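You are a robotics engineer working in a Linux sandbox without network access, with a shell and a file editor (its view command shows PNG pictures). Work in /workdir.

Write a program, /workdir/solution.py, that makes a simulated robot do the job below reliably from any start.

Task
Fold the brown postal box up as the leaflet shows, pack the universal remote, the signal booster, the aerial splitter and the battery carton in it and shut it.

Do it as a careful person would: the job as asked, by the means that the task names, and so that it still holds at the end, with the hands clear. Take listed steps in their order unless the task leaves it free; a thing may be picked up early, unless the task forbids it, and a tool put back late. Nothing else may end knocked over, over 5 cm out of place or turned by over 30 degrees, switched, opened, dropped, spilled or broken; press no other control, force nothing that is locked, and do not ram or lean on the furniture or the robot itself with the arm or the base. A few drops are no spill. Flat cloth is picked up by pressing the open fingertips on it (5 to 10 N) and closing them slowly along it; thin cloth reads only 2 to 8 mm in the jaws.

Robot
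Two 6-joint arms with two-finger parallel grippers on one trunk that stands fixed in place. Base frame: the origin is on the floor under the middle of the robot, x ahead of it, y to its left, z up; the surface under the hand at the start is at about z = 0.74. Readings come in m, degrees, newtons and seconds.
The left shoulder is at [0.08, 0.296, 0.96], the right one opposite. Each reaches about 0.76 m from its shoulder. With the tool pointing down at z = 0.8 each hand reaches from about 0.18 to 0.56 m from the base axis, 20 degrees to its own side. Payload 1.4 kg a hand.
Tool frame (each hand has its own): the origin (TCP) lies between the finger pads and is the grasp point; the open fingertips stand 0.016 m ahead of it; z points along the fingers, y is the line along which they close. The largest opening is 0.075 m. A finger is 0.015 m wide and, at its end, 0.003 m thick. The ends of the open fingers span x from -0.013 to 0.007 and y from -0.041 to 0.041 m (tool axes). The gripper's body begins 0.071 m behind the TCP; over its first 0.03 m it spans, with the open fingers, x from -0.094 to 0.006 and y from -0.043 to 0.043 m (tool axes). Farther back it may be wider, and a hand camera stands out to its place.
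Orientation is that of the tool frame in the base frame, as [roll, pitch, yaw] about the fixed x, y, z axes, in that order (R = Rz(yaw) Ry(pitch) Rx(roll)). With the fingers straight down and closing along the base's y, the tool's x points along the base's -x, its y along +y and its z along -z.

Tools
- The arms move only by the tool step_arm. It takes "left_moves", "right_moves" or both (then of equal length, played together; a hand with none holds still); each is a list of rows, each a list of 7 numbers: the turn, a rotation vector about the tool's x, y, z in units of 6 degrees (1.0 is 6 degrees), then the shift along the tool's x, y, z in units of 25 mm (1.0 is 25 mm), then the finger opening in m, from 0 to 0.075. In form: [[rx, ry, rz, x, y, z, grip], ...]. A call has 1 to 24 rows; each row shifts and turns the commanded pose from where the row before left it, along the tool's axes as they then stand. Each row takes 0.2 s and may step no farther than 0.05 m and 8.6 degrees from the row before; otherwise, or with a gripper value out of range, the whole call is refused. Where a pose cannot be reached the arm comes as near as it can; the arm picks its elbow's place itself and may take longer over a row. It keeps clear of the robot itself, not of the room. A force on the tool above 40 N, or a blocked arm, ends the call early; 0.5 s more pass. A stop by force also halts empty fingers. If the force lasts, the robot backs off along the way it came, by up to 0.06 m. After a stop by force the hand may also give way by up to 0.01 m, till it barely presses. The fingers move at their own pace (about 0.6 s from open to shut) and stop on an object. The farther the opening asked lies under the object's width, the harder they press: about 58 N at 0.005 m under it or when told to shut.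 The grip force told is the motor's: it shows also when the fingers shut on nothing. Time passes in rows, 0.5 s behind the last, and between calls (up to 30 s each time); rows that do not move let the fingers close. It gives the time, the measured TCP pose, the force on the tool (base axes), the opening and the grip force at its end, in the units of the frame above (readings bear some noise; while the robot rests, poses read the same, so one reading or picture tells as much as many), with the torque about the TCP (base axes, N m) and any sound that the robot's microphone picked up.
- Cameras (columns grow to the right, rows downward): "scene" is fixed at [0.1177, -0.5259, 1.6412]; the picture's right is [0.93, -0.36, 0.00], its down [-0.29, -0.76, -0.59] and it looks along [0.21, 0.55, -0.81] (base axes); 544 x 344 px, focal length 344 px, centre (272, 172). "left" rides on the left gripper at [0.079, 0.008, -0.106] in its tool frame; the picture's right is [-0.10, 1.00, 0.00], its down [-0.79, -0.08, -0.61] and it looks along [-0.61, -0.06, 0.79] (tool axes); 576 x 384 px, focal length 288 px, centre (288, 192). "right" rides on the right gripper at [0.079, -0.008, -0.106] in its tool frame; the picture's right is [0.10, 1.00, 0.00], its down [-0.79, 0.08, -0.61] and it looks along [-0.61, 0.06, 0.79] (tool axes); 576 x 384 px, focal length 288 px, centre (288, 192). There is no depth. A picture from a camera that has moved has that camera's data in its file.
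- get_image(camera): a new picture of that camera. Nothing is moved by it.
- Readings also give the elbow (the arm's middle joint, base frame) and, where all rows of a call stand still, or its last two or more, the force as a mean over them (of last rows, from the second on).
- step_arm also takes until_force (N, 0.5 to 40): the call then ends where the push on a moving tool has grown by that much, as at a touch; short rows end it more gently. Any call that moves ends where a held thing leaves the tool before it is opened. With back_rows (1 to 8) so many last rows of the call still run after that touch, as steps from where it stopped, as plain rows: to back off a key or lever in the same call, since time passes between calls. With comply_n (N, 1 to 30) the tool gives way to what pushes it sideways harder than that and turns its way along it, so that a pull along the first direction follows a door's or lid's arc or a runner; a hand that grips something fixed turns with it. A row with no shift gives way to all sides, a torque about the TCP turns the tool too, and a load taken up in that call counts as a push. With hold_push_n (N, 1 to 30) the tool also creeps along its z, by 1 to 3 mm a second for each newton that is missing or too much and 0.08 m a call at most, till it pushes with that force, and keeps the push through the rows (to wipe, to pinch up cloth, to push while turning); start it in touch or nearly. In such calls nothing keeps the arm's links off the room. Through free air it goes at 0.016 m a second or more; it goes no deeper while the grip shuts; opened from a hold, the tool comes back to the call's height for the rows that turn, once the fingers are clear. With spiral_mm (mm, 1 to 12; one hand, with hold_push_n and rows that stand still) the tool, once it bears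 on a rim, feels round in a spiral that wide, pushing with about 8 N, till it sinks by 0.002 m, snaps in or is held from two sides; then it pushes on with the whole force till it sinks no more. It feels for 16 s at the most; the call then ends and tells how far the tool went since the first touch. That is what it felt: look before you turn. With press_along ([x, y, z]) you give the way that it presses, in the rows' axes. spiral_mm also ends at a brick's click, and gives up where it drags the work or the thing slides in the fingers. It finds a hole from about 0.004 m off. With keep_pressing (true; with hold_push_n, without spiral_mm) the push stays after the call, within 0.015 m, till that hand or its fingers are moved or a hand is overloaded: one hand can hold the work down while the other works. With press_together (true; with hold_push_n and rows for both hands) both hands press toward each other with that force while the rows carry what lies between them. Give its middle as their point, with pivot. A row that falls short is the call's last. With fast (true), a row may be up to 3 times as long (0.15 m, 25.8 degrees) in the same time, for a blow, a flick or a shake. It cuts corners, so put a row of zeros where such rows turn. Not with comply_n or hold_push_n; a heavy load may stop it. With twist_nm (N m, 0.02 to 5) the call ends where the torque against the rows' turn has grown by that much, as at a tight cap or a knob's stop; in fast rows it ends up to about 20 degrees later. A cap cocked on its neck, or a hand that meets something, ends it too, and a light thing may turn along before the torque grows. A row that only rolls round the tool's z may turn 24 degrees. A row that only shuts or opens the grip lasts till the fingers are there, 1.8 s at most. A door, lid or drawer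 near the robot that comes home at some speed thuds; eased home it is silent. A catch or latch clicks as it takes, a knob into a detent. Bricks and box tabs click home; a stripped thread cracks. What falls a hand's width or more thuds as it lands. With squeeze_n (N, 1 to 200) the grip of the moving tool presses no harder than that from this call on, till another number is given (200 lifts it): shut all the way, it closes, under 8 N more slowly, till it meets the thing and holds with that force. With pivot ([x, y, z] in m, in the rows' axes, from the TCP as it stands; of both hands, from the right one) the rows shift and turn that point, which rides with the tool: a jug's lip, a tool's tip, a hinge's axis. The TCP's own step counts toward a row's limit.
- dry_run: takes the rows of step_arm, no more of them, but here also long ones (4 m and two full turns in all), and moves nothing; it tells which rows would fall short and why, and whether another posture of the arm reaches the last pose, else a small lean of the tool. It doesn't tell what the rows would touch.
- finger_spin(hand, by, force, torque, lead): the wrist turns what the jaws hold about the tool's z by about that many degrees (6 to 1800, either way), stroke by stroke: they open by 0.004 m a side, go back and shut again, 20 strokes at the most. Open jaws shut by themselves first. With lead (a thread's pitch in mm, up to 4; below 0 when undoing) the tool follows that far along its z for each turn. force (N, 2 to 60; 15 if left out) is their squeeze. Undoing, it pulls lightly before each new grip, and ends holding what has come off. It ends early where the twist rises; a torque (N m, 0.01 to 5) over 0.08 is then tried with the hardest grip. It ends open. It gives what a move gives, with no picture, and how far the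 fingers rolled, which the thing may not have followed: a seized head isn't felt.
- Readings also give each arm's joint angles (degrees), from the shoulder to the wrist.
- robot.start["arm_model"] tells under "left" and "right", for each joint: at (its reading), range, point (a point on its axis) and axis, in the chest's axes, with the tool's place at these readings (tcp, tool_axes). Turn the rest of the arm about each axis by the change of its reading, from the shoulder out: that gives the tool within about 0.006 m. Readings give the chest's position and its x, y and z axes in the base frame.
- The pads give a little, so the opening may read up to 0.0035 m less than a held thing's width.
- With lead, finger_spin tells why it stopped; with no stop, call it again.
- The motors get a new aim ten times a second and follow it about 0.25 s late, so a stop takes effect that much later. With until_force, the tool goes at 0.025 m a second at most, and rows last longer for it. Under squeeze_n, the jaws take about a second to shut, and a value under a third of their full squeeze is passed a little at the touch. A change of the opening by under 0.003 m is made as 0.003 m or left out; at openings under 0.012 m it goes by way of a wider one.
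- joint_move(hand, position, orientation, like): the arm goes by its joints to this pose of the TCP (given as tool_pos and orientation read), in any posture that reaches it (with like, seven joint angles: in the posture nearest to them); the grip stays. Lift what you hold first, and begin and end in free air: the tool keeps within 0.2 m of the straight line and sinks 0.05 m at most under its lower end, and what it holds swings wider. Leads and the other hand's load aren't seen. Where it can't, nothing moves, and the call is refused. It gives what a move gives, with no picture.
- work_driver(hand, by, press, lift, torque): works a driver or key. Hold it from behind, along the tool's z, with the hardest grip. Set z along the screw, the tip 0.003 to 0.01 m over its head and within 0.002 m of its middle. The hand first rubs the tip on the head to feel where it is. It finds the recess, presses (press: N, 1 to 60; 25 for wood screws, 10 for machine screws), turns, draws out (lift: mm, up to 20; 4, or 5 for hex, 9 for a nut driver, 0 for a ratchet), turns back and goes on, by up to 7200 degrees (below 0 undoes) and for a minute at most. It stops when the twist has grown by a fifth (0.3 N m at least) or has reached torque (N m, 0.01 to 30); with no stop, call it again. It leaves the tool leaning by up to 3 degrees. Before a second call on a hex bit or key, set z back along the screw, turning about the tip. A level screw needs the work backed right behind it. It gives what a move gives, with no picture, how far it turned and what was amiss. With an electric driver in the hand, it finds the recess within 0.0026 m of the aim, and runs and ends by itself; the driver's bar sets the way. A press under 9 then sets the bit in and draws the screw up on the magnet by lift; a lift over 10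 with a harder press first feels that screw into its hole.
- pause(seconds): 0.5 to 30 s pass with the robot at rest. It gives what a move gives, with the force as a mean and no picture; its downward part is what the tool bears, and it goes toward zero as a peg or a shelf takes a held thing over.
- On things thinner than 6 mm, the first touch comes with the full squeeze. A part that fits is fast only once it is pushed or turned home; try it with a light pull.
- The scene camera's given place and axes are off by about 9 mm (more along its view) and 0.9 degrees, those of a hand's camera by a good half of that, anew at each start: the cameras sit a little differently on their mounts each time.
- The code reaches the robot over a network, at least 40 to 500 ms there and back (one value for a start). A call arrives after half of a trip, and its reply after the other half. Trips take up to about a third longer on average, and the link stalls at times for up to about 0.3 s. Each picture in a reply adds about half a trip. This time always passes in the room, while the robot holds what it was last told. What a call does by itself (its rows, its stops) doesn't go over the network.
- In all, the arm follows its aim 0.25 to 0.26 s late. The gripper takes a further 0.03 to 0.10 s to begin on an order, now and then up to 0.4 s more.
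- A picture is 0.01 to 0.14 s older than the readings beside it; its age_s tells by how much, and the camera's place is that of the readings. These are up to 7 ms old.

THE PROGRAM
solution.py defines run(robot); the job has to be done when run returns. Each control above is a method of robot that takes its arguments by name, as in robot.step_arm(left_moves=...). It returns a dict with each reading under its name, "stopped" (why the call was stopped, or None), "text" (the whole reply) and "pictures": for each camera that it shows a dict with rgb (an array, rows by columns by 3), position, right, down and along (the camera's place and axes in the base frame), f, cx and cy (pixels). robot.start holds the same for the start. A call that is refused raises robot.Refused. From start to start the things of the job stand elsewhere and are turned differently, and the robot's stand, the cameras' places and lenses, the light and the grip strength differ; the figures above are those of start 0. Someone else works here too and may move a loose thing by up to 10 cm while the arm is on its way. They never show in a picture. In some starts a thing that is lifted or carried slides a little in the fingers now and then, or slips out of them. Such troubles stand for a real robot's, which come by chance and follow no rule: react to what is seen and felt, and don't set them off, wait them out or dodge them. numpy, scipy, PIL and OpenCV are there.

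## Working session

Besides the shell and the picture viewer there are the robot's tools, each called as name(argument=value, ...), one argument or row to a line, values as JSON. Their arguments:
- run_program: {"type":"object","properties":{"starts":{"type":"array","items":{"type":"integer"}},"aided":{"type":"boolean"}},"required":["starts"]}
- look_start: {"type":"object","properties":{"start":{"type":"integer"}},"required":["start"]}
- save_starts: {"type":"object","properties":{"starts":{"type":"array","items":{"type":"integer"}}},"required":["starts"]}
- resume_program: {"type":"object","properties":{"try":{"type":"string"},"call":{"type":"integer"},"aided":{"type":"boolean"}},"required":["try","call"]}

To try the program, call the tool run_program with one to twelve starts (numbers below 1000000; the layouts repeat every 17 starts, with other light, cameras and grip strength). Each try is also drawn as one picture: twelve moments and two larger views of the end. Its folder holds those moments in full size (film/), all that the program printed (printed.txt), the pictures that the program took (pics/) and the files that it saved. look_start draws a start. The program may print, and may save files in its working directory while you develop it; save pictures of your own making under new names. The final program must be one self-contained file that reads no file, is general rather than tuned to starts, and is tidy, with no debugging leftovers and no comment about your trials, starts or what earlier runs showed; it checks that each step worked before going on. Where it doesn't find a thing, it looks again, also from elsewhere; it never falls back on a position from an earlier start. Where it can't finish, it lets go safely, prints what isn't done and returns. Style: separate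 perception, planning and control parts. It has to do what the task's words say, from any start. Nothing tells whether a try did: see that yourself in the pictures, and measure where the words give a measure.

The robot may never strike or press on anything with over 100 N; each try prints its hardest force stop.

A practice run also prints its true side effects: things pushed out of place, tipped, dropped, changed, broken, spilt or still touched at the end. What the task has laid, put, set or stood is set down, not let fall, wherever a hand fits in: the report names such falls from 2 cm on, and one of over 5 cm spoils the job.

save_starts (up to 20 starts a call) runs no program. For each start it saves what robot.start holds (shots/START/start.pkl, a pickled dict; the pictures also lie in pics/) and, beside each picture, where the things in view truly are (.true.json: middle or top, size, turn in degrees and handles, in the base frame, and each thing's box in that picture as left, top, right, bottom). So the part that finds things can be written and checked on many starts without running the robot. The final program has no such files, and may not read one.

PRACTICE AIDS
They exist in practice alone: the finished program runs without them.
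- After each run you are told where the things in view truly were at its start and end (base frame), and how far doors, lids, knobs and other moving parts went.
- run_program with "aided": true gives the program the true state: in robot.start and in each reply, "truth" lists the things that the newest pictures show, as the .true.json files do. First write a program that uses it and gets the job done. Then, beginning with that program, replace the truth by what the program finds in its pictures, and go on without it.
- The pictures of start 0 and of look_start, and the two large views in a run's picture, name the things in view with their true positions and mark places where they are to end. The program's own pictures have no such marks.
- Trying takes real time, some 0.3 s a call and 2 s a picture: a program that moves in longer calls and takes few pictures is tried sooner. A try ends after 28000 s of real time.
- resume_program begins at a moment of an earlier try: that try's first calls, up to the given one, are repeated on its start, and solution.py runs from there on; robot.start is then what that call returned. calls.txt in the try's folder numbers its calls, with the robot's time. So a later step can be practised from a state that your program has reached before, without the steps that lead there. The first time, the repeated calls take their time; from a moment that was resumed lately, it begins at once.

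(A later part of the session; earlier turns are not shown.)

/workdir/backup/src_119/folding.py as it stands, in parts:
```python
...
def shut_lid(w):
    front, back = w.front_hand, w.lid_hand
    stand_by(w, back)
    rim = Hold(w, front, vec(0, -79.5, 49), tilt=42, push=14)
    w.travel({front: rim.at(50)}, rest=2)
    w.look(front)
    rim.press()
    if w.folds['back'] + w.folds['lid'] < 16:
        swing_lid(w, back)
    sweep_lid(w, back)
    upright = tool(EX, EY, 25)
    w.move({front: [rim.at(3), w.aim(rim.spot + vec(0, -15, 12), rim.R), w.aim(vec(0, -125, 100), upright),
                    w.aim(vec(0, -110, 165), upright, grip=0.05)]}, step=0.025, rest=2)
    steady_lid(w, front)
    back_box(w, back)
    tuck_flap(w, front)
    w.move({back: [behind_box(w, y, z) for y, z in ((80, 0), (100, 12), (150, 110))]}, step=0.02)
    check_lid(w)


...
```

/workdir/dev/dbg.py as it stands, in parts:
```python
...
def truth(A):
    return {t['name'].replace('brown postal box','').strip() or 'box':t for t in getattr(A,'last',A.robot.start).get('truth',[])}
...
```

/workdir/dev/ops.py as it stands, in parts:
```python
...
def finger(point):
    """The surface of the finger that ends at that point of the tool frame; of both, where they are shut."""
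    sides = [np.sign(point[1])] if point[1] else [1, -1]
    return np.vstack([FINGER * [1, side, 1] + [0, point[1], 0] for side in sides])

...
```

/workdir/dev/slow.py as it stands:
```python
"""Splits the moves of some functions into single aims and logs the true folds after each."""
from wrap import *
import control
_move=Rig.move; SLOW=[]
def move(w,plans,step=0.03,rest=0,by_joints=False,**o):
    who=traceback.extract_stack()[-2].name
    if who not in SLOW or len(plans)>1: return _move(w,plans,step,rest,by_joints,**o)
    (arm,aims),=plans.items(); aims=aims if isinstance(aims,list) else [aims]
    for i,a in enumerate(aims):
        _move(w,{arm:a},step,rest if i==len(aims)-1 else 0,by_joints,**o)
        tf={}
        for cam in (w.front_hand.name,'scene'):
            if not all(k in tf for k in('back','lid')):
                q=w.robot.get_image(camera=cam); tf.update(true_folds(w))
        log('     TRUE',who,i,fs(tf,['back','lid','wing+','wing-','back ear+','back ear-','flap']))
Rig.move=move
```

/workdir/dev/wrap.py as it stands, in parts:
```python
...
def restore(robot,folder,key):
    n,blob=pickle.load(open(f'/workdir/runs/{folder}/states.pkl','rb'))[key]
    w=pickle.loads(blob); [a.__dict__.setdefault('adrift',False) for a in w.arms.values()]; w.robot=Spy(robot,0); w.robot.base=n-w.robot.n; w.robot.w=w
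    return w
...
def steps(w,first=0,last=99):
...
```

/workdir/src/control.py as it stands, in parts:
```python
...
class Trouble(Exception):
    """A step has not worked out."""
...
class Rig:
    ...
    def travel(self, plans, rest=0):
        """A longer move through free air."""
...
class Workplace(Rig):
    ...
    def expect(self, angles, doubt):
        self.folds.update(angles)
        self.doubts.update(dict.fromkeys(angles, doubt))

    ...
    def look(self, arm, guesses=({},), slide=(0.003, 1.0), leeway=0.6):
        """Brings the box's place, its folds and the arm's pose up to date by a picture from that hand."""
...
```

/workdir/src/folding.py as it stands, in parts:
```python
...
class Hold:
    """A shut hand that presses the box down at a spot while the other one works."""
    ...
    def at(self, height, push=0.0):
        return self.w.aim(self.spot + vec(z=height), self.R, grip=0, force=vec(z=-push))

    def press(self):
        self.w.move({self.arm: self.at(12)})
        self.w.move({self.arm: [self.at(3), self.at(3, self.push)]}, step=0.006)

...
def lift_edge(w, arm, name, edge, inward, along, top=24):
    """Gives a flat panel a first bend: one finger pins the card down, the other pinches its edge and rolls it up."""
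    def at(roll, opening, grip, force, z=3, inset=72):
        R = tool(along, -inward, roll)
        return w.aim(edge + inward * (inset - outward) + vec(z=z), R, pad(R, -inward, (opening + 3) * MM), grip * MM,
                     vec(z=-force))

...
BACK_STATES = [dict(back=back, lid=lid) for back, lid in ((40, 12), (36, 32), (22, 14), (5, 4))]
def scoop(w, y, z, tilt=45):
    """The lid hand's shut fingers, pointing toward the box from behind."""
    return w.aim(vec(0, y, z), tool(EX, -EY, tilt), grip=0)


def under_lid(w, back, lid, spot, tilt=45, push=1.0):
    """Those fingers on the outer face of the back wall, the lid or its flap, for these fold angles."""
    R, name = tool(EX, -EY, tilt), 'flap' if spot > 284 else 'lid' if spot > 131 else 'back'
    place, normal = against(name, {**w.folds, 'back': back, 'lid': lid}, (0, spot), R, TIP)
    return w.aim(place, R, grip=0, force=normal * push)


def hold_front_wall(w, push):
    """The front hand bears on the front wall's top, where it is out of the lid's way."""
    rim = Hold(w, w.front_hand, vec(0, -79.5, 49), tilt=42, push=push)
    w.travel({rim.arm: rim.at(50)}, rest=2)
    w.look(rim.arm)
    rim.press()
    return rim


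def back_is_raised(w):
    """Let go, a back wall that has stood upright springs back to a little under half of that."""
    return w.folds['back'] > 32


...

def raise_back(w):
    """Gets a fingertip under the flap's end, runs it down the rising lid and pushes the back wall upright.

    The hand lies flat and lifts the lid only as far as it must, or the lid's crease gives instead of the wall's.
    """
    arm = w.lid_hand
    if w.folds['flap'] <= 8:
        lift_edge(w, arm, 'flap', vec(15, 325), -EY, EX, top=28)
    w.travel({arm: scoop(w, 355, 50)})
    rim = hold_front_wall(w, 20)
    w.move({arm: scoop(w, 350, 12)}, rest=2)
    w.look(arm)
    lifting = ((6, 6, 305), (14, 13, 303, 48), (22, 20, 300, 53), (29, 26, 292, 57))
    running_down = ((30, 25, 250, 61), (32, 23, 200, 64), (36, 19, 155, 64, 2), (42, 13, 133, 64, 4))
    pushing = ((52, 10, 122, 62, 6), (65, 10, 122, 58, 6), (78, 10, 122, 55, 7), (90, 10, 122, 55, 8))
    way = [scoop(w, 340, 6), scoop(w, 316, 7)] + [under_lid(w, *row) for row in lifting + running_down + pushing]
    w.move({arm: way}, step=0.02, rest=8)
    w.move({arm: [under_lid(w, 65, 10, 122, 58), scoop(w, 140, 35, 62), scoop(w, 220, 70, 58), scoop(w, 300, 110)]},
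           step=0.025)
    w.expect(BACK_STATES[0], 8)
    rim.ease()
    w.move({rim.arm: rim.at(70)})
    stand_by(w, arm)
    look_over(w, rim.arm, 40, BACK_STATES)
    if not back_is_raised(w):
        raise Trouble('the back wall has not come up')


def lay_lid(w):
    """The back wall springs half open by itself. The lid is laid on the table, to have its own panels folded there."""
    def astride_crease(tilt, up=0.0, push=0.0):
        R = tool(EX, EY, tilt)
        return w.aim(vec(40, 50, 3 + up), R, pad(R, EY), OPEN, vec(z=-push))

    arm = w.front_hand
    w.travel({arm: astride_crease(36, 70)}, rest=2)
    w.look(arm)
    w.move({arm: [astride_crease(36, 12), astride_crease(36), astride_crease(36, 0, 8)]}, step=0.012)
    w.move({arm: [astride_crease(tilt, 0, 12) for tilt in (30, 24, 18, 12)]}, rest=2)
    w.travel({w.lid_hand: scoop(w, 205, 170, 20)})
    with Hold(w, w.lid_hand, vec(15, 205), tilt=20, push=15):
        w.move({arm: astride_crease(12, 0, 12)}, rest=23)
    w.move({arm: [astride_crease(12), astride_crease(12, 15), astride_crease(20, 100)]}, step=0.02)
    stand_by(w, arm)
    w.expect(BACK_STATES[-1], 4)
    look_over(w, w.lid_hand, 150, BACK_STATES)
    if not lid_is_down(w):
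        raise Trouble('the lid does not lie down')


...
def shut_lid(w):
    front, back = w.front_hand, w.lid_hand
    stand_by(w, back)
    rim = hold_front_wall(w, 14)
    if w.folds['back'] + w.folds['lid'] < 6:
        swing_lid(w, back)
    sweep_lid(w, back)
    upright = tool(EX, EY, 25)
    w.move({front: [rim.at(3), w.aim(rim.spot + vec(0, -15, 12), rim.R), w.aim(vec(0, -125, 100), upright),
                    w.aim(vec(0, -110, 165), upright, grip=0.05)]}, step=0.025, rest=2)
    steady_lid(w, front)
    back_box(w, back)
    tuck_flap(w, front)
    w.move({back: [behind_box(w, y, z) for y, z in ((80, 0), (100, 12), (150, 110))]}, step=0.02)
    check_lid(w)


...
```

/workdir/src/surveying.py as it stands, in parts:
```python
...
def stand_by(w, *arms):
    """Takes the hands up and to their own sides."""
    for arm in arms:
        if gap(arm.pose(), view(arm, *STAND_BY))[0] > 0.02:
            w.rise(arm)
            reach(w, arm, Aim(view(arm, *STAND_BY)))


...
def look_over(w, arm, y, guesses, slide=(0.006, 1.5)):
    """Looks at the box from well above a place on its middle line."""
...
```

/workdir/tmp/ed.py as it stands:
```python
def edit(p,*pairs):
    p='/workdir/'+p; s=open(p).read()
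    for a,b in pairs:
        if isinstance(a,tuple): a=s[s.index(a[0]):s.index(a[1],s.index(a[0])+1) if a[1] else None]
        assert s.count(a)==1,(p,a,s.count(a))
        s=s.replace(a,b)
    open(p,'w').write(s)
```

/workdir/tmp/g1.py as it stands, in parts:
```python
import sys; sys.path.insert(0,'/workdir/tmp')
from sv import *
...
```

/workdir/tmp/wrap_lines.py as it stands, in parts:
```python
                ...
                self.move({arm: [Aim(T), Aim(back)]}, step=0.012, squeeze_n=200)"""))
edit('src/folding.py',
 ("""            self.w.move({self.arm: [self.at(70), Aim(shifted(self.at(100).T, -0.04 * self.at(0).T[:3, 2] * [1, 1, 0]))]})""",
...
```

```bash
cd /workdir && tmp/lg 128_start235 "lift_edge|slide_box" | cut -c1-150
```

```text
 [290] LOOK r sup 200 ag 0 shift [-0. 0.5 0.7] dbox [-0.4 0.9] boxerr [-1.3 -0.6] 0.0 | true 
 [296] LOOK r sup 225 ag 0 shift [-0. 0. 0.1] dbox [-1.2 -3.7] boxerr [-0.3 -0.6] -0.0 | true 
 [299] LOOK r sup 98 ag 1 shift [0.2 0.8 0.8] dbox [0. 0.1] boxerr [-0.3 -0.5] -0.1 | true 
 [301] LOOK r sup 92 ag 3 shift [0.1 0.9 0.9] dbox [-0.2 0.5] boxerr [-0.4 0.1] -0.1 | true 
 [307] LOOK r sup 79 ag 5 shift [0.3 0.5 0.6] dbox [0.2 0.2] boxerr [-0.3 0.3] -0.0 | true flap=21 
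 [308] t524 back_wall/raise_back 11 r p[ 393.6 -350.1 55.7] F[-3. 2. 1.] o0.0 
 [309] t525 raise_back/hold_front_wall 5 l p[399.8 109.1 114.7] F[ 0. -0. 1.] o0.0 
 [310] LOOK l sup 166 ag 0 shift [ 0.2 -0. 1.4] dbox [0.4 0.7] boxerr [0.2 0.9] -0.1 | true flap=21 
 [311] t527 hold_front_wall/press 2 l p[398.1 109.1 75.9] F[ 0. -0. 2.] o0.0 
 [312] t529 hold_front_wall/press 9 l p[398.1 109.8 61.7] F[ 1. 2. 19.] o0.0 
 [313] t531 back_wall/raise_back 4 r p[ 391.6 -344. 20.6] F[ 0. -1. 3.] o0.0 
 TRUE raise_back 0 flap=21
 [316] LOOK r sup 160 ag 0 shift [1. 0.1 1.7] dbox [ 1. -0.] boxerr [1.2 0.9] 0.2 | true flap=21 
 [317] t532 back_wall/raise_back 1 r p[ 390.7 -334.4 13.3] F[0. 0. 2.] o0.0 
 TRUE raise_back 0 flap=21
 [320] t534 back_wall/raise_back 2 r p[ 388. -309.5 11.7] F[ 2. -2. -2.] o0.0 
 TRUE raise_back 1 flap=21
 [323] t536 back_wall/raise_back 2 r p[ 392.5 -300.6 41.3] F[ 1. -5. -2.] o0.0 
 TRUE raise_back 2 flap=34 lid=4
 [326] t537 back_wall/raise_back 3 r p[ 393.3 -279.8 92.4] F[ 2. -3. -2.] o0.0 
 TRUE raise_back 3 flap=31 lid=12
 [329] t539 back_wall/raise_back 3 r p[ 392.8 -249.1 132.5] F[ 1. -2. -2.] o0.0 
 TRUE raise_back 4 flap=26 lid=14
 [332] t540 back_wall/raise_back 3 r p[ 389.7 -213.4 157.5] F[ 3. -3. -1.] o0.0 
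 TRUE raise_back 5 flap=23 lid=14
 [335] t542 back_wall/raise_back 3 r p[ 388.9 -185.8 131.5] F[-0. -1. 2.] o0.0 
 TRUE raise_back 6 flap=22 lid=44 back=16
 [337] t544 back_wall/raise_back 3 r p[ 388.6 -160.3 84.5] F[ 0. -2. 1.] o0.0 
 TRUE raise_back 7 lid=42 flap=22 back=18
 [339] t545 back_wall/raise_back 3 r p[ 389.5 -131.1 52.5] F[-1. -2. 1.] o0.0 
 TRUE raise_back 8 lid=45 back=24 flap=21
 [341] t546 back_wall/raise_back 2 r p[ 391.1 -114.4 42.1] F[ 0. -5. 2.] o0.0 
 TRUE raise_back 9 back=34 lid=36
 [343] t548 back_wall/raise_back 1 r p[390.5 -98.3 44.1] F[ 4. -7. 0.] o0.0 
 TRUE raise_back 10 back=57 lid=27
 [345] t549 back_wall/raise_back 1 r p[391.5 -87. 51.5] F[ 0. -5. -2.] o0.0 
 TRUE raise_back 11 back=71 lid=27
 [347] t550 back_wall/raise_back 1 r p[391.9 -76.5 55.6] F[ 3. -2. -2.] o0.0 
 TRUE raise_back 12 back=83 lid=27
 [349] t552 back_wall/raise_back 9 r p[391.6 -69.2 56.1] F[-1. -6. 1.] o0.0 
 TRUE raise_back 13 back=90 lid=27
 [351] t554 back_wall/raise_back 2 r p[391.8 -90.1 49.6] F[-4. -1. 5.] o0.0 
 TRUE raise_back 0 back=68 lid=27
 [353] t555 back_wall/raise_back 2 r p[ 396.3 -132. 36.2] F[-4. 1. 2.] o0.0 
 TRUE raise_back 1 back=39 lid=26
 [355] t557 back_wall/raise_back 4 r p[ 393.9 -210.6 70.4] F[-0. 0. -2.] o0.0 
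 TRUE raise_back 2 lid=26 flap=21 back=39
 [357] t558 back_wall/raise_back 4 r p[ 395.4 -288.6 114.5] F[ 0. 1. -1.] o0.0 
 TRUE raise_back 3 flap=21 lid=26
 [360] t560 raise_back/ease 6 l p[398.5 107.1 72.7] F[ 1. 1. -2.] o0.0 
 [361] t562 back_wall/raise_back 2 l p[401.9 106.4 131.2] F[ 2. 0. -1.] o0.0 
 TRUE raise_back 0 flap=21 lid=26
 [366] t567 raise_back/look_over 9 l p[295.3 -4. 222.3] F[-3. 4. -1.] o75.0 
 [367] LOOK l sup 292 ag 0 shift [-0.1 0.2 -0.3] dbox [-2.9 -0.7] boxerr [-1.6 -0.8] 0.3 | true flap=21 lid=26 back=39 
== [369] t572 9 raising the back wall: box(397,18,-90) flap=21 lid=26 back=39
 [370] t575 lay_lid 13 l p[359.1 -53.1 112.4] F[-2. 2. 1.] o75.0 
 [371] LOOK l sup 94 ag 0 shift [0.2 0.7 0.2] dbox [-0. 1.] boxerr [-1.7 0.2] 0.2 | true lid=26 back=39 flap=21 
 [372] t578 lay_lid 9 l p[357.8 -54.1 41.3] F[ 0. 1. 12.] o74.4 
 [373] t580 lay_lid 6 l p[356.4 -68.1 28.9] F[-3. 3. 13.] o74.7 
 [374] t582 lay_lid 5 r p[ 397.4 -193.8 183.3] F[-3. -0. -1.] o0.0 
 [375] t583 lay_lid/__enter__ 3 r p[ 379.8 -192.8 90.7] F[-1. -0. 2.] o0.0 
 [376] t584 __enter__/press 3 r p[ 379.2 -191.3 27.8] F[0. 0. 3.] o0.0 
 [377] t586 __enter__/press 5 r p[ 381. -192.1 14.3] F[ 0. -1. 15.] o0.0 
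 [378] t591 lay_lid 24 l p[356.7 -68.1 28.7] F[-1. 1. 14.] o74.7 
 [379] t592 __exit__/ease 3 r p[ 384.1 -190.3 22.5] F[ 0. -0. -2.] o0.0 
 [380] t594 lay_lid/__exit__ 4 r p[ 387.9 -202.8 110.7] F[ 0. 0. -2.] o0.0 
 [381] t596 lay_lid 7 l p[362.6 -67. 130.9] F[-0. -0. -2.] o75.0 
 [384] t602 lay_lid/look_over 7 r p[ 299.5 -125.3 217.9] F[2. 1. 0.] o75.0 
 [385] LOOK r sup 279 ag 0 shift [ 0.1 -0.1 -0.9] dbox [-0.9 1.4] boxerr [-2.6 0.5] 0.1 | true lid=5 back=1 flap=22 
== [387] t606 10 laying the lid down: box(397,16,-91) flap=22 lid=5 back=1
```

```bash
cd /workdir && cat > tmp/e.py <<'EOF'
import sys; sys.path.insert(0,'/workdir/tmp')
from ed import edit
edit('src/folding.py',
(('def hold_front_wall(','def back_is_raised('),''),
(('def raise_back(','def lay_lid('),'''def lift_lid(w, arm):
    """Lifts the lid by its flap and lets it down again, which leaves it far enough off the table for a finger."""
    lifting = [under_lid(w, *row) for row in ((6, 6, 305), (14, 13, 303, 48), (22, 20, 302, 52), (29, 26, 302, 55))]
    w.move({arm: scoop(w, 350, 12)}, rest=2)
    w.look(arm)
    w.move({arm: [scoop(w, 340, 6), scoop(w, 316, 7), *lifting]}, step=0.02, rest=6)
    w.move({arm: [*lifting[-2::-1], scoop(w, 305, 7)]}, step=0.025)


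def push_back_wall(w, arm):
    """Runs a fingertip down the rising lid and pushes the back wall upright.

    The hand lies flat and lifts the lid only as far as it must, or the lid's crease gives instead of the wall's.
    """
    rows = ((13, 7, 262), (22, 14, 262, 52), (31, 21, 258, 59), (33, 21, 205, 64), (36, 18, 155, 64, 2),
            (42, 13, 133, 64, 4), (52, 10, 122, 62, 6), (65, 10, 122, 58, 6), (78, 10, 122, 55, 7), (90, 10, 122, 55, 8))
    w.move({arm: [scoop(w, 275, 6)] + [under_lid(w, *row) for row in rows]}, step=0.02, rest=8)
    w.move({arm: [under_lid(w, 65, 10, 122, 58), scoop(w, 140, 35, 62), scoop(w, 220, 70, 58), scoop(w, 300, 110)]},
           step=0.025)


def raise_back(w):
    arm = w.lid_hand
    if w.folds['flap'] <= 8:
        lift_edge(w, arm, 'flap', vec(15, 325), -EY, EX, top=28)
    w.travel({arm: scoop(w, 355, 50)})
    with Hold(w, w.front_hand, vec(20, 0)):
        lift_lid(w, arm)
        push_back_wall(w, arm)
    w.expect(BACK_STATES[0], 8)
    stand_by(w, arm)
    look_over(w, w.front_hand, 40, BACK_STATES)
    if not back_is_raised(w):
        raise Trouble('the back wall has not come up')


'''),
('''    rim = hold_front_wall(w, 14)
''','''    rim = Hold(w, front, vec(0, -79.5, 49), tilt=42, push=14)
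    w.travel({front: rim.at(50)}, rest=2)
    w.look(front)
    rim.press()
'''),
("w.folds['lid'] < 6:\n        swing_lid","w.folds['lid'] < 9:\n        swing_lid"))
edit('dev/slow.py',("for cam in (w.front_hand.name,'scene'):","for cam in (w.front_hand.name,'scene',w.lid_hand.name):"),
("'back ear+','back ear-','flap']))","'back ear+','back ear-','flap']),w.robot.truth['brown postal box']['centre'])"))
EOF
python tmp/e.py && cat > solution.py <<'EOF'
import sys; sys.path.insert(0,'/workdir/dev')
from slow import *
def run(robot):
    job.ATTEMPTS=1
    SLOW.extend(['lift_lid','push_back_wall'])
    steps(restore(robot,'127_start235',9),9,10)
EOF
python -c "
import sys; sys.path.insert(0,'src')
from job import *"
```

```text
(no output)
```

resume_program(
  try="127_start235",
  call=287,
  aided=true,
)

```text
start 235: the program ran to its end; ended at 615 s after 104 calls; force stops 0; side effects: none; picture: runs/129_start235/film.png
truly, at the start (base frame, m): brown postal box middle [0.422, -0.027, 0.741], turned 158.0 degrees; universal remote middle [0.444, 0.287, 0.749], turned -119.0 degrees; brown postal box inside top [0.421, -0.028, 0.743], turned 158.0 degrees; signal booster middle [0.436, -0.39, 0.751], turned 3.0 degrees; aerial splitter middle [0.388, -0.526, 0.748], turned 155.0 degrees; battery carton middle [0.574, 0.4, 0.748], turned -130.0 degrees; brown postal box lid middle [0.343, -0.219, 0.741], turned to -0.0 degrees (shut 90.0, open 0.0); brown postal box back wall middle [0.382, -0.125, 0.741], turned to -0.0 degrees (shut 90.0, open 0.0); brown postal box right lid wing middle [0.235, -0.178, 0.741], turned to 0.0 degrees (shut 90.0, open 0.0); brown postal box lid flap middle [0.307, -0.308, 0.741], turned to 0.0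 degrees (shut 90.0, open 0.0); brown postal box left lid wing middle [0.45, -0.265, 0.741], turned to 0.0 degrees (shut 90.0, open 0.0); brown postal box right back ear middle [0.265, -0.077, 0.741], turned to 0.0 degrees (shut 90.0, open 0.0); brown postal box right side middle [0.305, 0.021, 0.741], turned to 0.0 degrees (shut 90.0, open 0.0); brown postal box left back ear middle [0.498, -0.172, 0.741], turned to 0.0 degrees (shut 90.0, open 0.0); brown postal box right front ear middle [0.346, 0.12, 0.741], turned to -0.0 degrees (shut 90.0, open 0.0); brown postal box left side middle [0.539, -0.074, 0.741], turned to 0.0 degrees (shut 90.0, open 0.0)
truly, at the end (base frame, m): brown postal box middle [0.398, 0.017, 0.741], turned 180.0 degrees; universal remote middle [0.444, 0.287, 0.749], turned -119.0 degrees; brown postal box inside top [0.398, 0.015, 0.743], turned 180.0 degrees; signal booster middle [0.442, -0.395, 0.751], turned 90.0 degrees; aerial splitter middle [0.388, -0.526, 0.748], turned 155.0 degrees; battery carton middle [0.574, 0.4, 0.748], turned -130.0 degrees; brown postal box lid flap middle [0.397, -0.285, 0.753], turned to 22.0 degrees (shut 90.0, open 0.0); brown postal box right lid wing middle [0.281, -0.193, 0.744], turned to 0.1 degrees (shut 90.0, open 0.0); brown postal box lid middle [0.397, -0.19, 0.744], turned to -0.3 degrees (shut 90.0, open 0.0); brown postal box wall top middle [0.399, 0.096, 0.791], turned to 89.0 degrees (shut 90.0, open 0.0); brown postal box inner wall middle [0.399, 0.092, 0.767], turned to 90.2 degrees (shut 90.0, open 0.0); brown postal box left lid wing middle [0.513, -0.194, 0.744], turned to 0.1 degrees (shut 90.0, open 0.0); brown postal box right back ear middle [0.324, -0.061, 0.766], turned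 to 89.0 degrees (shut 90.0, open 0.0); brown postal box back wall middle [0.398, -0.089, 0.742], turned to 1.2 degrees (shut 90.0, open 0.0); brown postal box right side middle [0.296, 0.018, 0.766], turned to 89.2 degrees (shut 90.0, open 0.0); brown postal box left back ear middle [0.472, -0.064, 0.766], turned to 85.4 degrees (shut 90.0, open 0.0)
truly, parts that move: brown postal box lid turns from 90 (shut) to 0 (open) degrees: -0 at the start, -2.8 to 14.2 on the way, -0.3 at the end; brown postal box back wall turns from 90 (shut) to 0 (open) degrees: -0 at the start, -0 to 90.5 on the way, 1.2 at the end; brown postal box right lid wing turns from 90 (shut) to 0 (open) degrees: 0 at the start, 0 to 0.1 on the way, 0.1 at the end; brown postal box lid flap turns from 90 (shut) to 0 (open) degrees: 0 at the start, 0 to 50.7 on the way, 22 at the end; brown postal box left lid wing turns from 90 (shut) to 0 (open) degrees: 0 at the start, 0 to 0.1 on the way, 0.1 at the end; brown postal box right back ear turns from 90 (shut) to 0 (open) degrees: 0 at the start, 0 to 90.5 on the way, 89 at the end; brown postal box right side turns from 90 (shut) to 0 (open) degrees: 0 at the start, 0 to 89.2 on the way, 89.2 at the end; brown postal box left back ear turns from 90 (shut) to 0 (open) degrees: 0 at the start, 0 to 90.5 on the way, 85.4 at the end
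OK 10 [] flap=22 rim=89 front=89 inner=90 bear+=89 back=1 side+=89 side-=89 fear+=90 bear-=85 fear-=90
```

```bash
cd /workdir && tmp/lg 129_start235 "lift_edge|slide_box" | cut -c1-150
```

```text
 [290] LOOK r sup 199 ag 0 shift [0.1 0.3 0.7] dbox [-0.2 0.6] boxerr [-1.1 -0.9] 0.1 | true 
 [296] LOOK r sup 224 ag 0 shift [-0.1 0.1 0. ] dbox [-1.3 -4.1] boxerr [-0.3 -1. ] 0.7 | true 
 [299] LOOK r sup 97 ag 2 shift [0.1 0.8 0.9] dbox [-0.1 0.3] boxerr [-0.4 -0.7] 0.7 | true 
 [301] LOOK r sup 94 ag 3 shift [0.2 0.7 0.9] dbox [ 0.1 -0.1] boxerr [-0.4 -0.8] 0.7 | true 
 [307] LOOK r sup 80 ag 5 shift [0.1 0.8 0.7] dbox [0. 0.6] boxerr [-0.3 -0.2] 0.7 | true flap=21 
 [308] t524 back_wall/raise_back 11 r p[ 391.8 -350. 55.9] F[-3. 2. 1.] o0.0 
 [309] t525 raise_back/__enter__ 2 l p[374.8 31.1 92.6] F[-0. 0. 1.] o0.0 
 [310] t526 __enter__/press 3 l p[377.7 27.3 29.9] F[-0. 1. 2.] o0.0 
 [311] t529 __enter__/press 9 l p[377.6 29. 16. ] F[-2. 4. 22.] o0.0 
 [312] t530 raise_back/lift_lid 4 r p[ 390.3 -342.5 20.8] F[-3. 1. 2.] o0.0 
 TRUE lift_lid 0 flap=21 [0.399, 0.019, 0.741]
 [314] LOOK r sup 100 ag 1 shift [1. 0.3 2. ] dbox [1. 0.5] boxerr [0.7 0.3] 1.2 | true flap=21 
 [315] t532 raise_back/lift_lid 1 r p[ 391.5 -333.6 14.1] F[-0. -0. 2.] o0.0 
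 TRUE lift_lid 0 flap=21 [0.399, 0.019, 0.741]
 [318] t533 raise_back/lift_lid 2 r p[ 388.4 -308.6 11.5] F[ 3. -2. -2.] o0.0 
 TRUE lift_lid 1 flap=22 [0.399, 0.019, 0.741]
 [320] t535 raise_back/lift_lid 2 r p[ 390.7 -298.9 42.9] F[ 2. -6. -0.] o0.0 
 TRUE lift_lid 2 flap=36 lid=4 back=2 [0.399, 0.019, 0.741]
 [322] t536 raise_back/lift_lid 3 r p[ 392.8 -278.1 93.5] F[ 4. -4. -1.] o0.0 
 TRUE lift_lid 3 flap=31 lid=11 back=12 [0.399, 0.019, 0.741]
 [324] t538 raise_back/lift_lid 3 r p[ 392.9 -247.1 135.8] F[ 2. -3. -3.] o0.0 
 TRUE lift_lid 4 flap=27 lid=14 back=24 [0.399, 0.019, 0.741]
 [326] t540 raise_back/lift_lid 9 r p[ 392.4 -213.9 167.4] F[ 3. -2. -2.] o0.0 
 TRUE lift_lid 5 flap=26 lid=14 back=37 [0.399, 0.019, 0.741]
 [328] t542 raise_back/lift_lid 2 r p[ 393.5 -241. 144.9] F[-4. 1. -2.] o0.0 
 TRUE lift_lid 0 flap=24 lid=9 back=32 [0.399, 0.019, 0.741]
 [330] t543 raise_back/lift_lid 3 r p[ 391.2 -269. 104.1] F[-3. 2. 0.] o0.0 
 TRUE lift_lid 1 flap=23 lid=4 back=22 [0.399, 0.019, 0.741]
 [332] t545 raise_back/lift_lid 3 r p[ 390.1 -289.7 51.9] F[-3. 2. 0.] o0.0 
 TRUE lift_lid 2 flap=23 back=13 [0.399, 0.019, 0.741]
 [334] t546 raise_back/lift_lid 2 r p[ 391.7 -293.5 17.5] F[-3. 2. 2.] o0.0 
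 TRUE lift_lid 3 flap=22 back=12 [0.399, 0.019, 0.741]
 [336] t547 raise_back/push_back_wall 2 r p[ 389.8 -266.9 11.4] F[ 3. -1. -2.] o0.0 
 TRUE push_back_wall 0 flap=23 back=14 [0.399, 0.019, 0.741]
 [338] t548 raise_back/push_back_wall 2 r p[ 394.2 -251.8 42.7] F[ 4. -2. -2.] o0.0 
 TRUE push_back_wall 1 flap=23 lid=3 back=20 [0.399, 0.019, 0.741]
 [340] t550 raise_back/push_back_wall 3 r p[ 393.5 -230. 93. ] F[-2. -1. -2.] o0.0 
 TRUE push_back_wall 2 flap=23 lid=6 back=28 [0.399, 0.019, 0.741]
 [342] t552 raise_back/push_back_wall 3 r p[ 393.5 -200.8 122.1] F[ 1. -1. -3.] o0.0 
 TRUE push_back_wall 3 flap=22 lid=10 back=37 [0.399, 0.019, 0.741]
 [344] t553 raise_back/push_back_wall 3 r p[ 389.8 -164.5 88.7] F[ 0. -2. 2.] o0.0 
 TRUE push_back_wall 4 lid=10 flap=22 back=38 [0.399, 0.019, 0.741]
 [346] t554 raise_back/push_back_wall 3 r p[ 391.2 -130.4 54. ] F[-1. -1. 1.] o0.0 
 TRUE push_back_wall 5 lid=10 back=40 [0.399, 0.019, 0.741]
 [348] t556 raise_back/push_back_wall 2 r p[ 391.6 -113.4 42.2] F[-1. -3. 1.] o0.0 
 TRUE push_back_wall 6 back=44 lid=6 [0.399, 0.019, 0.741]
 [350] t557 raise_back/push_back_wall 1 r p[390.7 -98.1 44.2] F[ 2. -7. 1.] o0.0 
 TRUE push_back_wall 7 back=58 [0.399, 0.019, 0.741]
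 [352] t558 raise_back/push_back_wall 1 r p[391.4 -87.3 51.4] F[ 3. -4. -2.] o0.0 
 TRUE push_back_wall 8 back=72 [0.399, 0.019, 0.741]
 [354] t559 raise_back/push_back_wall 1 r p[391.7 -76.5 55.2] F[ 4. -3. -2.] o0.0 
 TRUE push_back_wall 9 back=84 [0.399, 0.019, 0.741]
 [356] t562 raise_back/push_back_wall 9 r p[391.7 -69.7 55.8] F[ 1. -8. 1.] o0.0 
 TRUE push_back_wall 10 back=90 [0.399, 0.019, 0.741]
 [358] t563 raise_back/push_back_wall 2 r p[394.7 -90.2 45.3] F[ 0. -2. 2.] o0.0 
 TRUE push_back_wall 0 back=66 [0.399, 0.019, 0.741]
 [360] t564 raise_back/push_back_wall 2 r p[ 397.7 -131.8 36.4] F[-4. 1. 1.] o0.0 
 TRUE push_back_wall 1 back=45 [0.399, 0.019, 0.741]
 [362] t566 raise_back/push_back_wall 4 r p[ 395.8 -211.1 71.5] F[ 0. -1. -2.] o0.0 
 TRUE push_back_wall 2 flap=22 back=37 [0.399, 0.019, 0.741]
 [364] t568 raise_back/push_back_wall 4 r p[ 397.4 -288.8 114.3] F[-1. -0. -2.] o0.0 
 TRUE push_back_wall 3 flap=22 back=37 [0.399, 0.019, 0.741]
 [366] t570 __exit__/ease 5 l p[378.8 23.5 26.5] F[ 2. -1. -2.] o0.0 
 [367] t571 raise_back/__exit__ 4 l p[381.2 45.2 114.2] F[ 1. -0. -2.] o0.0 
 [370] t576 raise_back/look_over 8 l p[295. -4.9 222.4] F[-4. 5. -2.] o74.7 
 [371] LOOK l sup 291 ag 1 shift [-0.1 0.3 -0.2] dbox [-1.7 -0.3] boxerr [-2. -2.] -0.1 | true flap=22 back=37 
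== [373] t581 9 raising the back wall: box(396,18,-91) flap=22 back=37
 [374] t584 lay_lid 13 l p[359.3 -51.8 111.3] F[-4. 2. 0.] o74.7 
 [375] LOOK l sup 111 ag 1 shift [0.1 0.6 0.5] dbox [-0.6 0.6] boxerr [-2.6 -1.4] -0.2 | true back=37 flap=22 
 [376] t587 lay_lid 9 l p[358.3 -53.3 41.4] F[-0. 2. 11.] o74.4 
 [377] t588 lay_lid 6 l p[356.8 -67.4 28.5] F[-2. 4. 14.] o74.7 
 [378] t590 lay_lid 5 r p[ 397.1 -193.2 184.8] F[-4. 1. -0.] o0.0 
 [379] t592 lay_lid/__enter__ 3 r p[ 378.4 -191.8 91.5] F[-0. -0. 2.] o0.0 
 [380] t593 __enter__/press 3 r p[ 378.8 -192. 27.4] F[ 0. -1. 2.] o0.0 
 [381] t594 __enter__/press 5 r p[ 381. -192.6 14.6] F[-0. -0. 13.] o0.0 
 [382] t600 lay_lid 24 l p[357. -67.4 28.4] F[-1. 2. 14.] o74.7 
 [383] t601 __exit__/ease 3 r p[ 383.9 -189.7 22.7] F[ 1. -1. -2.] o0.0 
 [384] t602 lay_lid/__exit__ 4 r p[ 385.1 -202.4 110.1] F[ 0. -1. -3.] o0.0 
 [385] t605 lay_lid 7 l p[360.5 -66.2 130.1] F[ 0. -2. -1.] o74.7 
 [388] t611 lay_lid/look_over 7 r p[ 299.3 -126.8 217. ] F[-1. -1. -2.] o75.0 
 [389] LOOK r sup 267 ag 0 shift [ 0. 0. -0.9] dbox [-0.1 2.1] boxerr [-2.7 0.7] -0.3 | true back=1 flap=22 
== [391] t615 10 laying the lid down: box(397,16,-91) flap=22 back=1
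```

```bash
cd /workdir && ls && cat solution.py | head -20 && wc -l src/*.py && cat build.py
```

```text
backup
build.py
dev
pics
runs
shots
solution.py
src
start0
tmp
import sys; sys.path.insert(0,'/workdir/dev')
from slow import *
def run(robot):
    job.ATTEMPTS=1
    SLOW.extend(['lift_lid','push_back_wall'])
    steps(restore(robot,'127_start235',9),9,10)
   237 src/control.py
   674 src/folding.py
    96 src/geometry.py
   185 src/handling.py
   104 src/job.py
   146 src/models.py
   467 src/perception.py
   279 src/planning.py
   146 src/surveying.py
  2334 total
"""Joins the modules in src/ into one file."""
import re,sys
HEAD='''"""Folds the brown postal box up as its leaflet shows, packs the four things in it and shuts it.

The parts, in order: geometry, models, perception, control, planning, the steps, and the job that runs them.
"""
'''
parts=[]
for m in 'geometry models perception control planning surveying handling folding job'.split():
    s=open(f'/workdir/src/{m}.py').read()
    parts.append(re.sub(r'\Afrom \w+ import \*\n+','',s).strip('\n'))
text=HEAD+'\n\n\n'.join(parts)+'\n'
text=text.replace("        self.fit = fit\n","")
open(sys.argv[1] if len(sys.argv)>1 else '/workdir/solution.py','w').write(text)
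```

```bash
cd /workdir && cat src/job.py
```

```text
from folding import *

# ======================================================================================================================
# The job
# ======================================================================================================================

ATTEMPTS = 5


def settle(w, *places):
    """Clears the way through these places and slides the box to the first of them."""
    zone = swept_zone([w.box, *places])
    for name in in_the_way(w, zone):
        set_aside(w, name, zone)
        stand_by(w, *w.arms.values())
    bring_box(w, places[0])


def far_side(w):
    settle(w, w.far_place, w.near_place)
    raise_side(w, -1)


def back_wall(w):
    if not back_is_raised(w):
        if not lid_is_down(w):
            lay_lid(w)
        settle(w, w.near_place)
        raise_back(w)


def at_near_place(step, *arguments):
    def run_there(w):
        settle(w, w.near_place)
        step(w, *arguments)
    return run_there


def side_states(s):
    return [{named('side', s): side, named('front ear', s): ear, named('back ear', s): ear}
            for side, ear in ((0, 0), (12, 0), (30, 0), (55, 0), (84, -33))]


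def ear_states(s, end):
    return [{named('side', s): 84, ear_name(s, end): angle} for angle in (-33, 0, 25, 55, 88)]


def panel_states(name):
    return [{name: angle} for angle in (0, 12, 35, 62, 92)]


# What is done, how, and the states in which a mishap may leave the folds.
STEPS = [('looking the table over', survey, None),
         ('raising the far side', far_side, side_states(-1)),
         ('raising the near side', at_near_place(raise_side, 1), side_states(1)),
         *(('folding an ear in', at_near_place(fold_ear, s, end), ear_states(s, end))
           for end in (-1, 1) for s in (-1, 1)),
         ('squaring the sides', at_near_place(square_sides), [{'side+': 82, 'side-': 82}]),
         ('folding and locking the front wall', at_near_place(fold_front), FRONT_STATES),
         ('raising the back wall', back_wall, BACK_STATES),
         ('laying the lid down', lay_lid, BACK_STATES),
         ("folding the lid's near wing", at_near_place(fold_wing, 1), panel_states('wing+')),
         ("folding the lid's far wing", at_near_place(fold_wing, -1), panel_states('wing-')),
         ("folding the lid's flap", at_near_place(fold_flap), panel_states('flap')),
         *((f'packing the {name}', partial(pack, name=name), [{}]) for name in THINGS),
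         ('shutting the lid', at_near_place(shut_lid), LID_STATES)]


def free_hands(w):
    """Puts back what a hand still holds and takes both hands clear of the work."""
    if w.carrying and holds(w):
        set_down(w, w.places[w.carrying])
    w.carrying = None
    w.withdraw()
    w.rise(*w.arms.values(), height=0.16)
    stand_by(w, *w.arms.values())


def carry_out(w, text, step, states):
    """Does a step, after a mishap once more from a fresh look. Returns whether it is done."""
    for attempt in range(ATTEMPTS):
        try:
            if attempt and states:
                find_box_again(w, states)
            step(w)
            return True
        except (Trouble, w.robot.Refused) as trouble:
            print(f'{text}: {trouble}')
        for _ in range(3):
            try:
                free_hands(w)
                break
            except (Trouble, w.robot.Refused) as trouble:
                print(f'freeing the hands: {trouble}')
    return False


def run(robot):
    w = Workplace(robot)
    for k, step in enumerate(STEPS):
        if not carry_out(w, *step):
            print('Not done:', '; '.join(text for text, _, _ in STEPS[k:]))
            return
    print('The box is folded, packed and shut.')
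```

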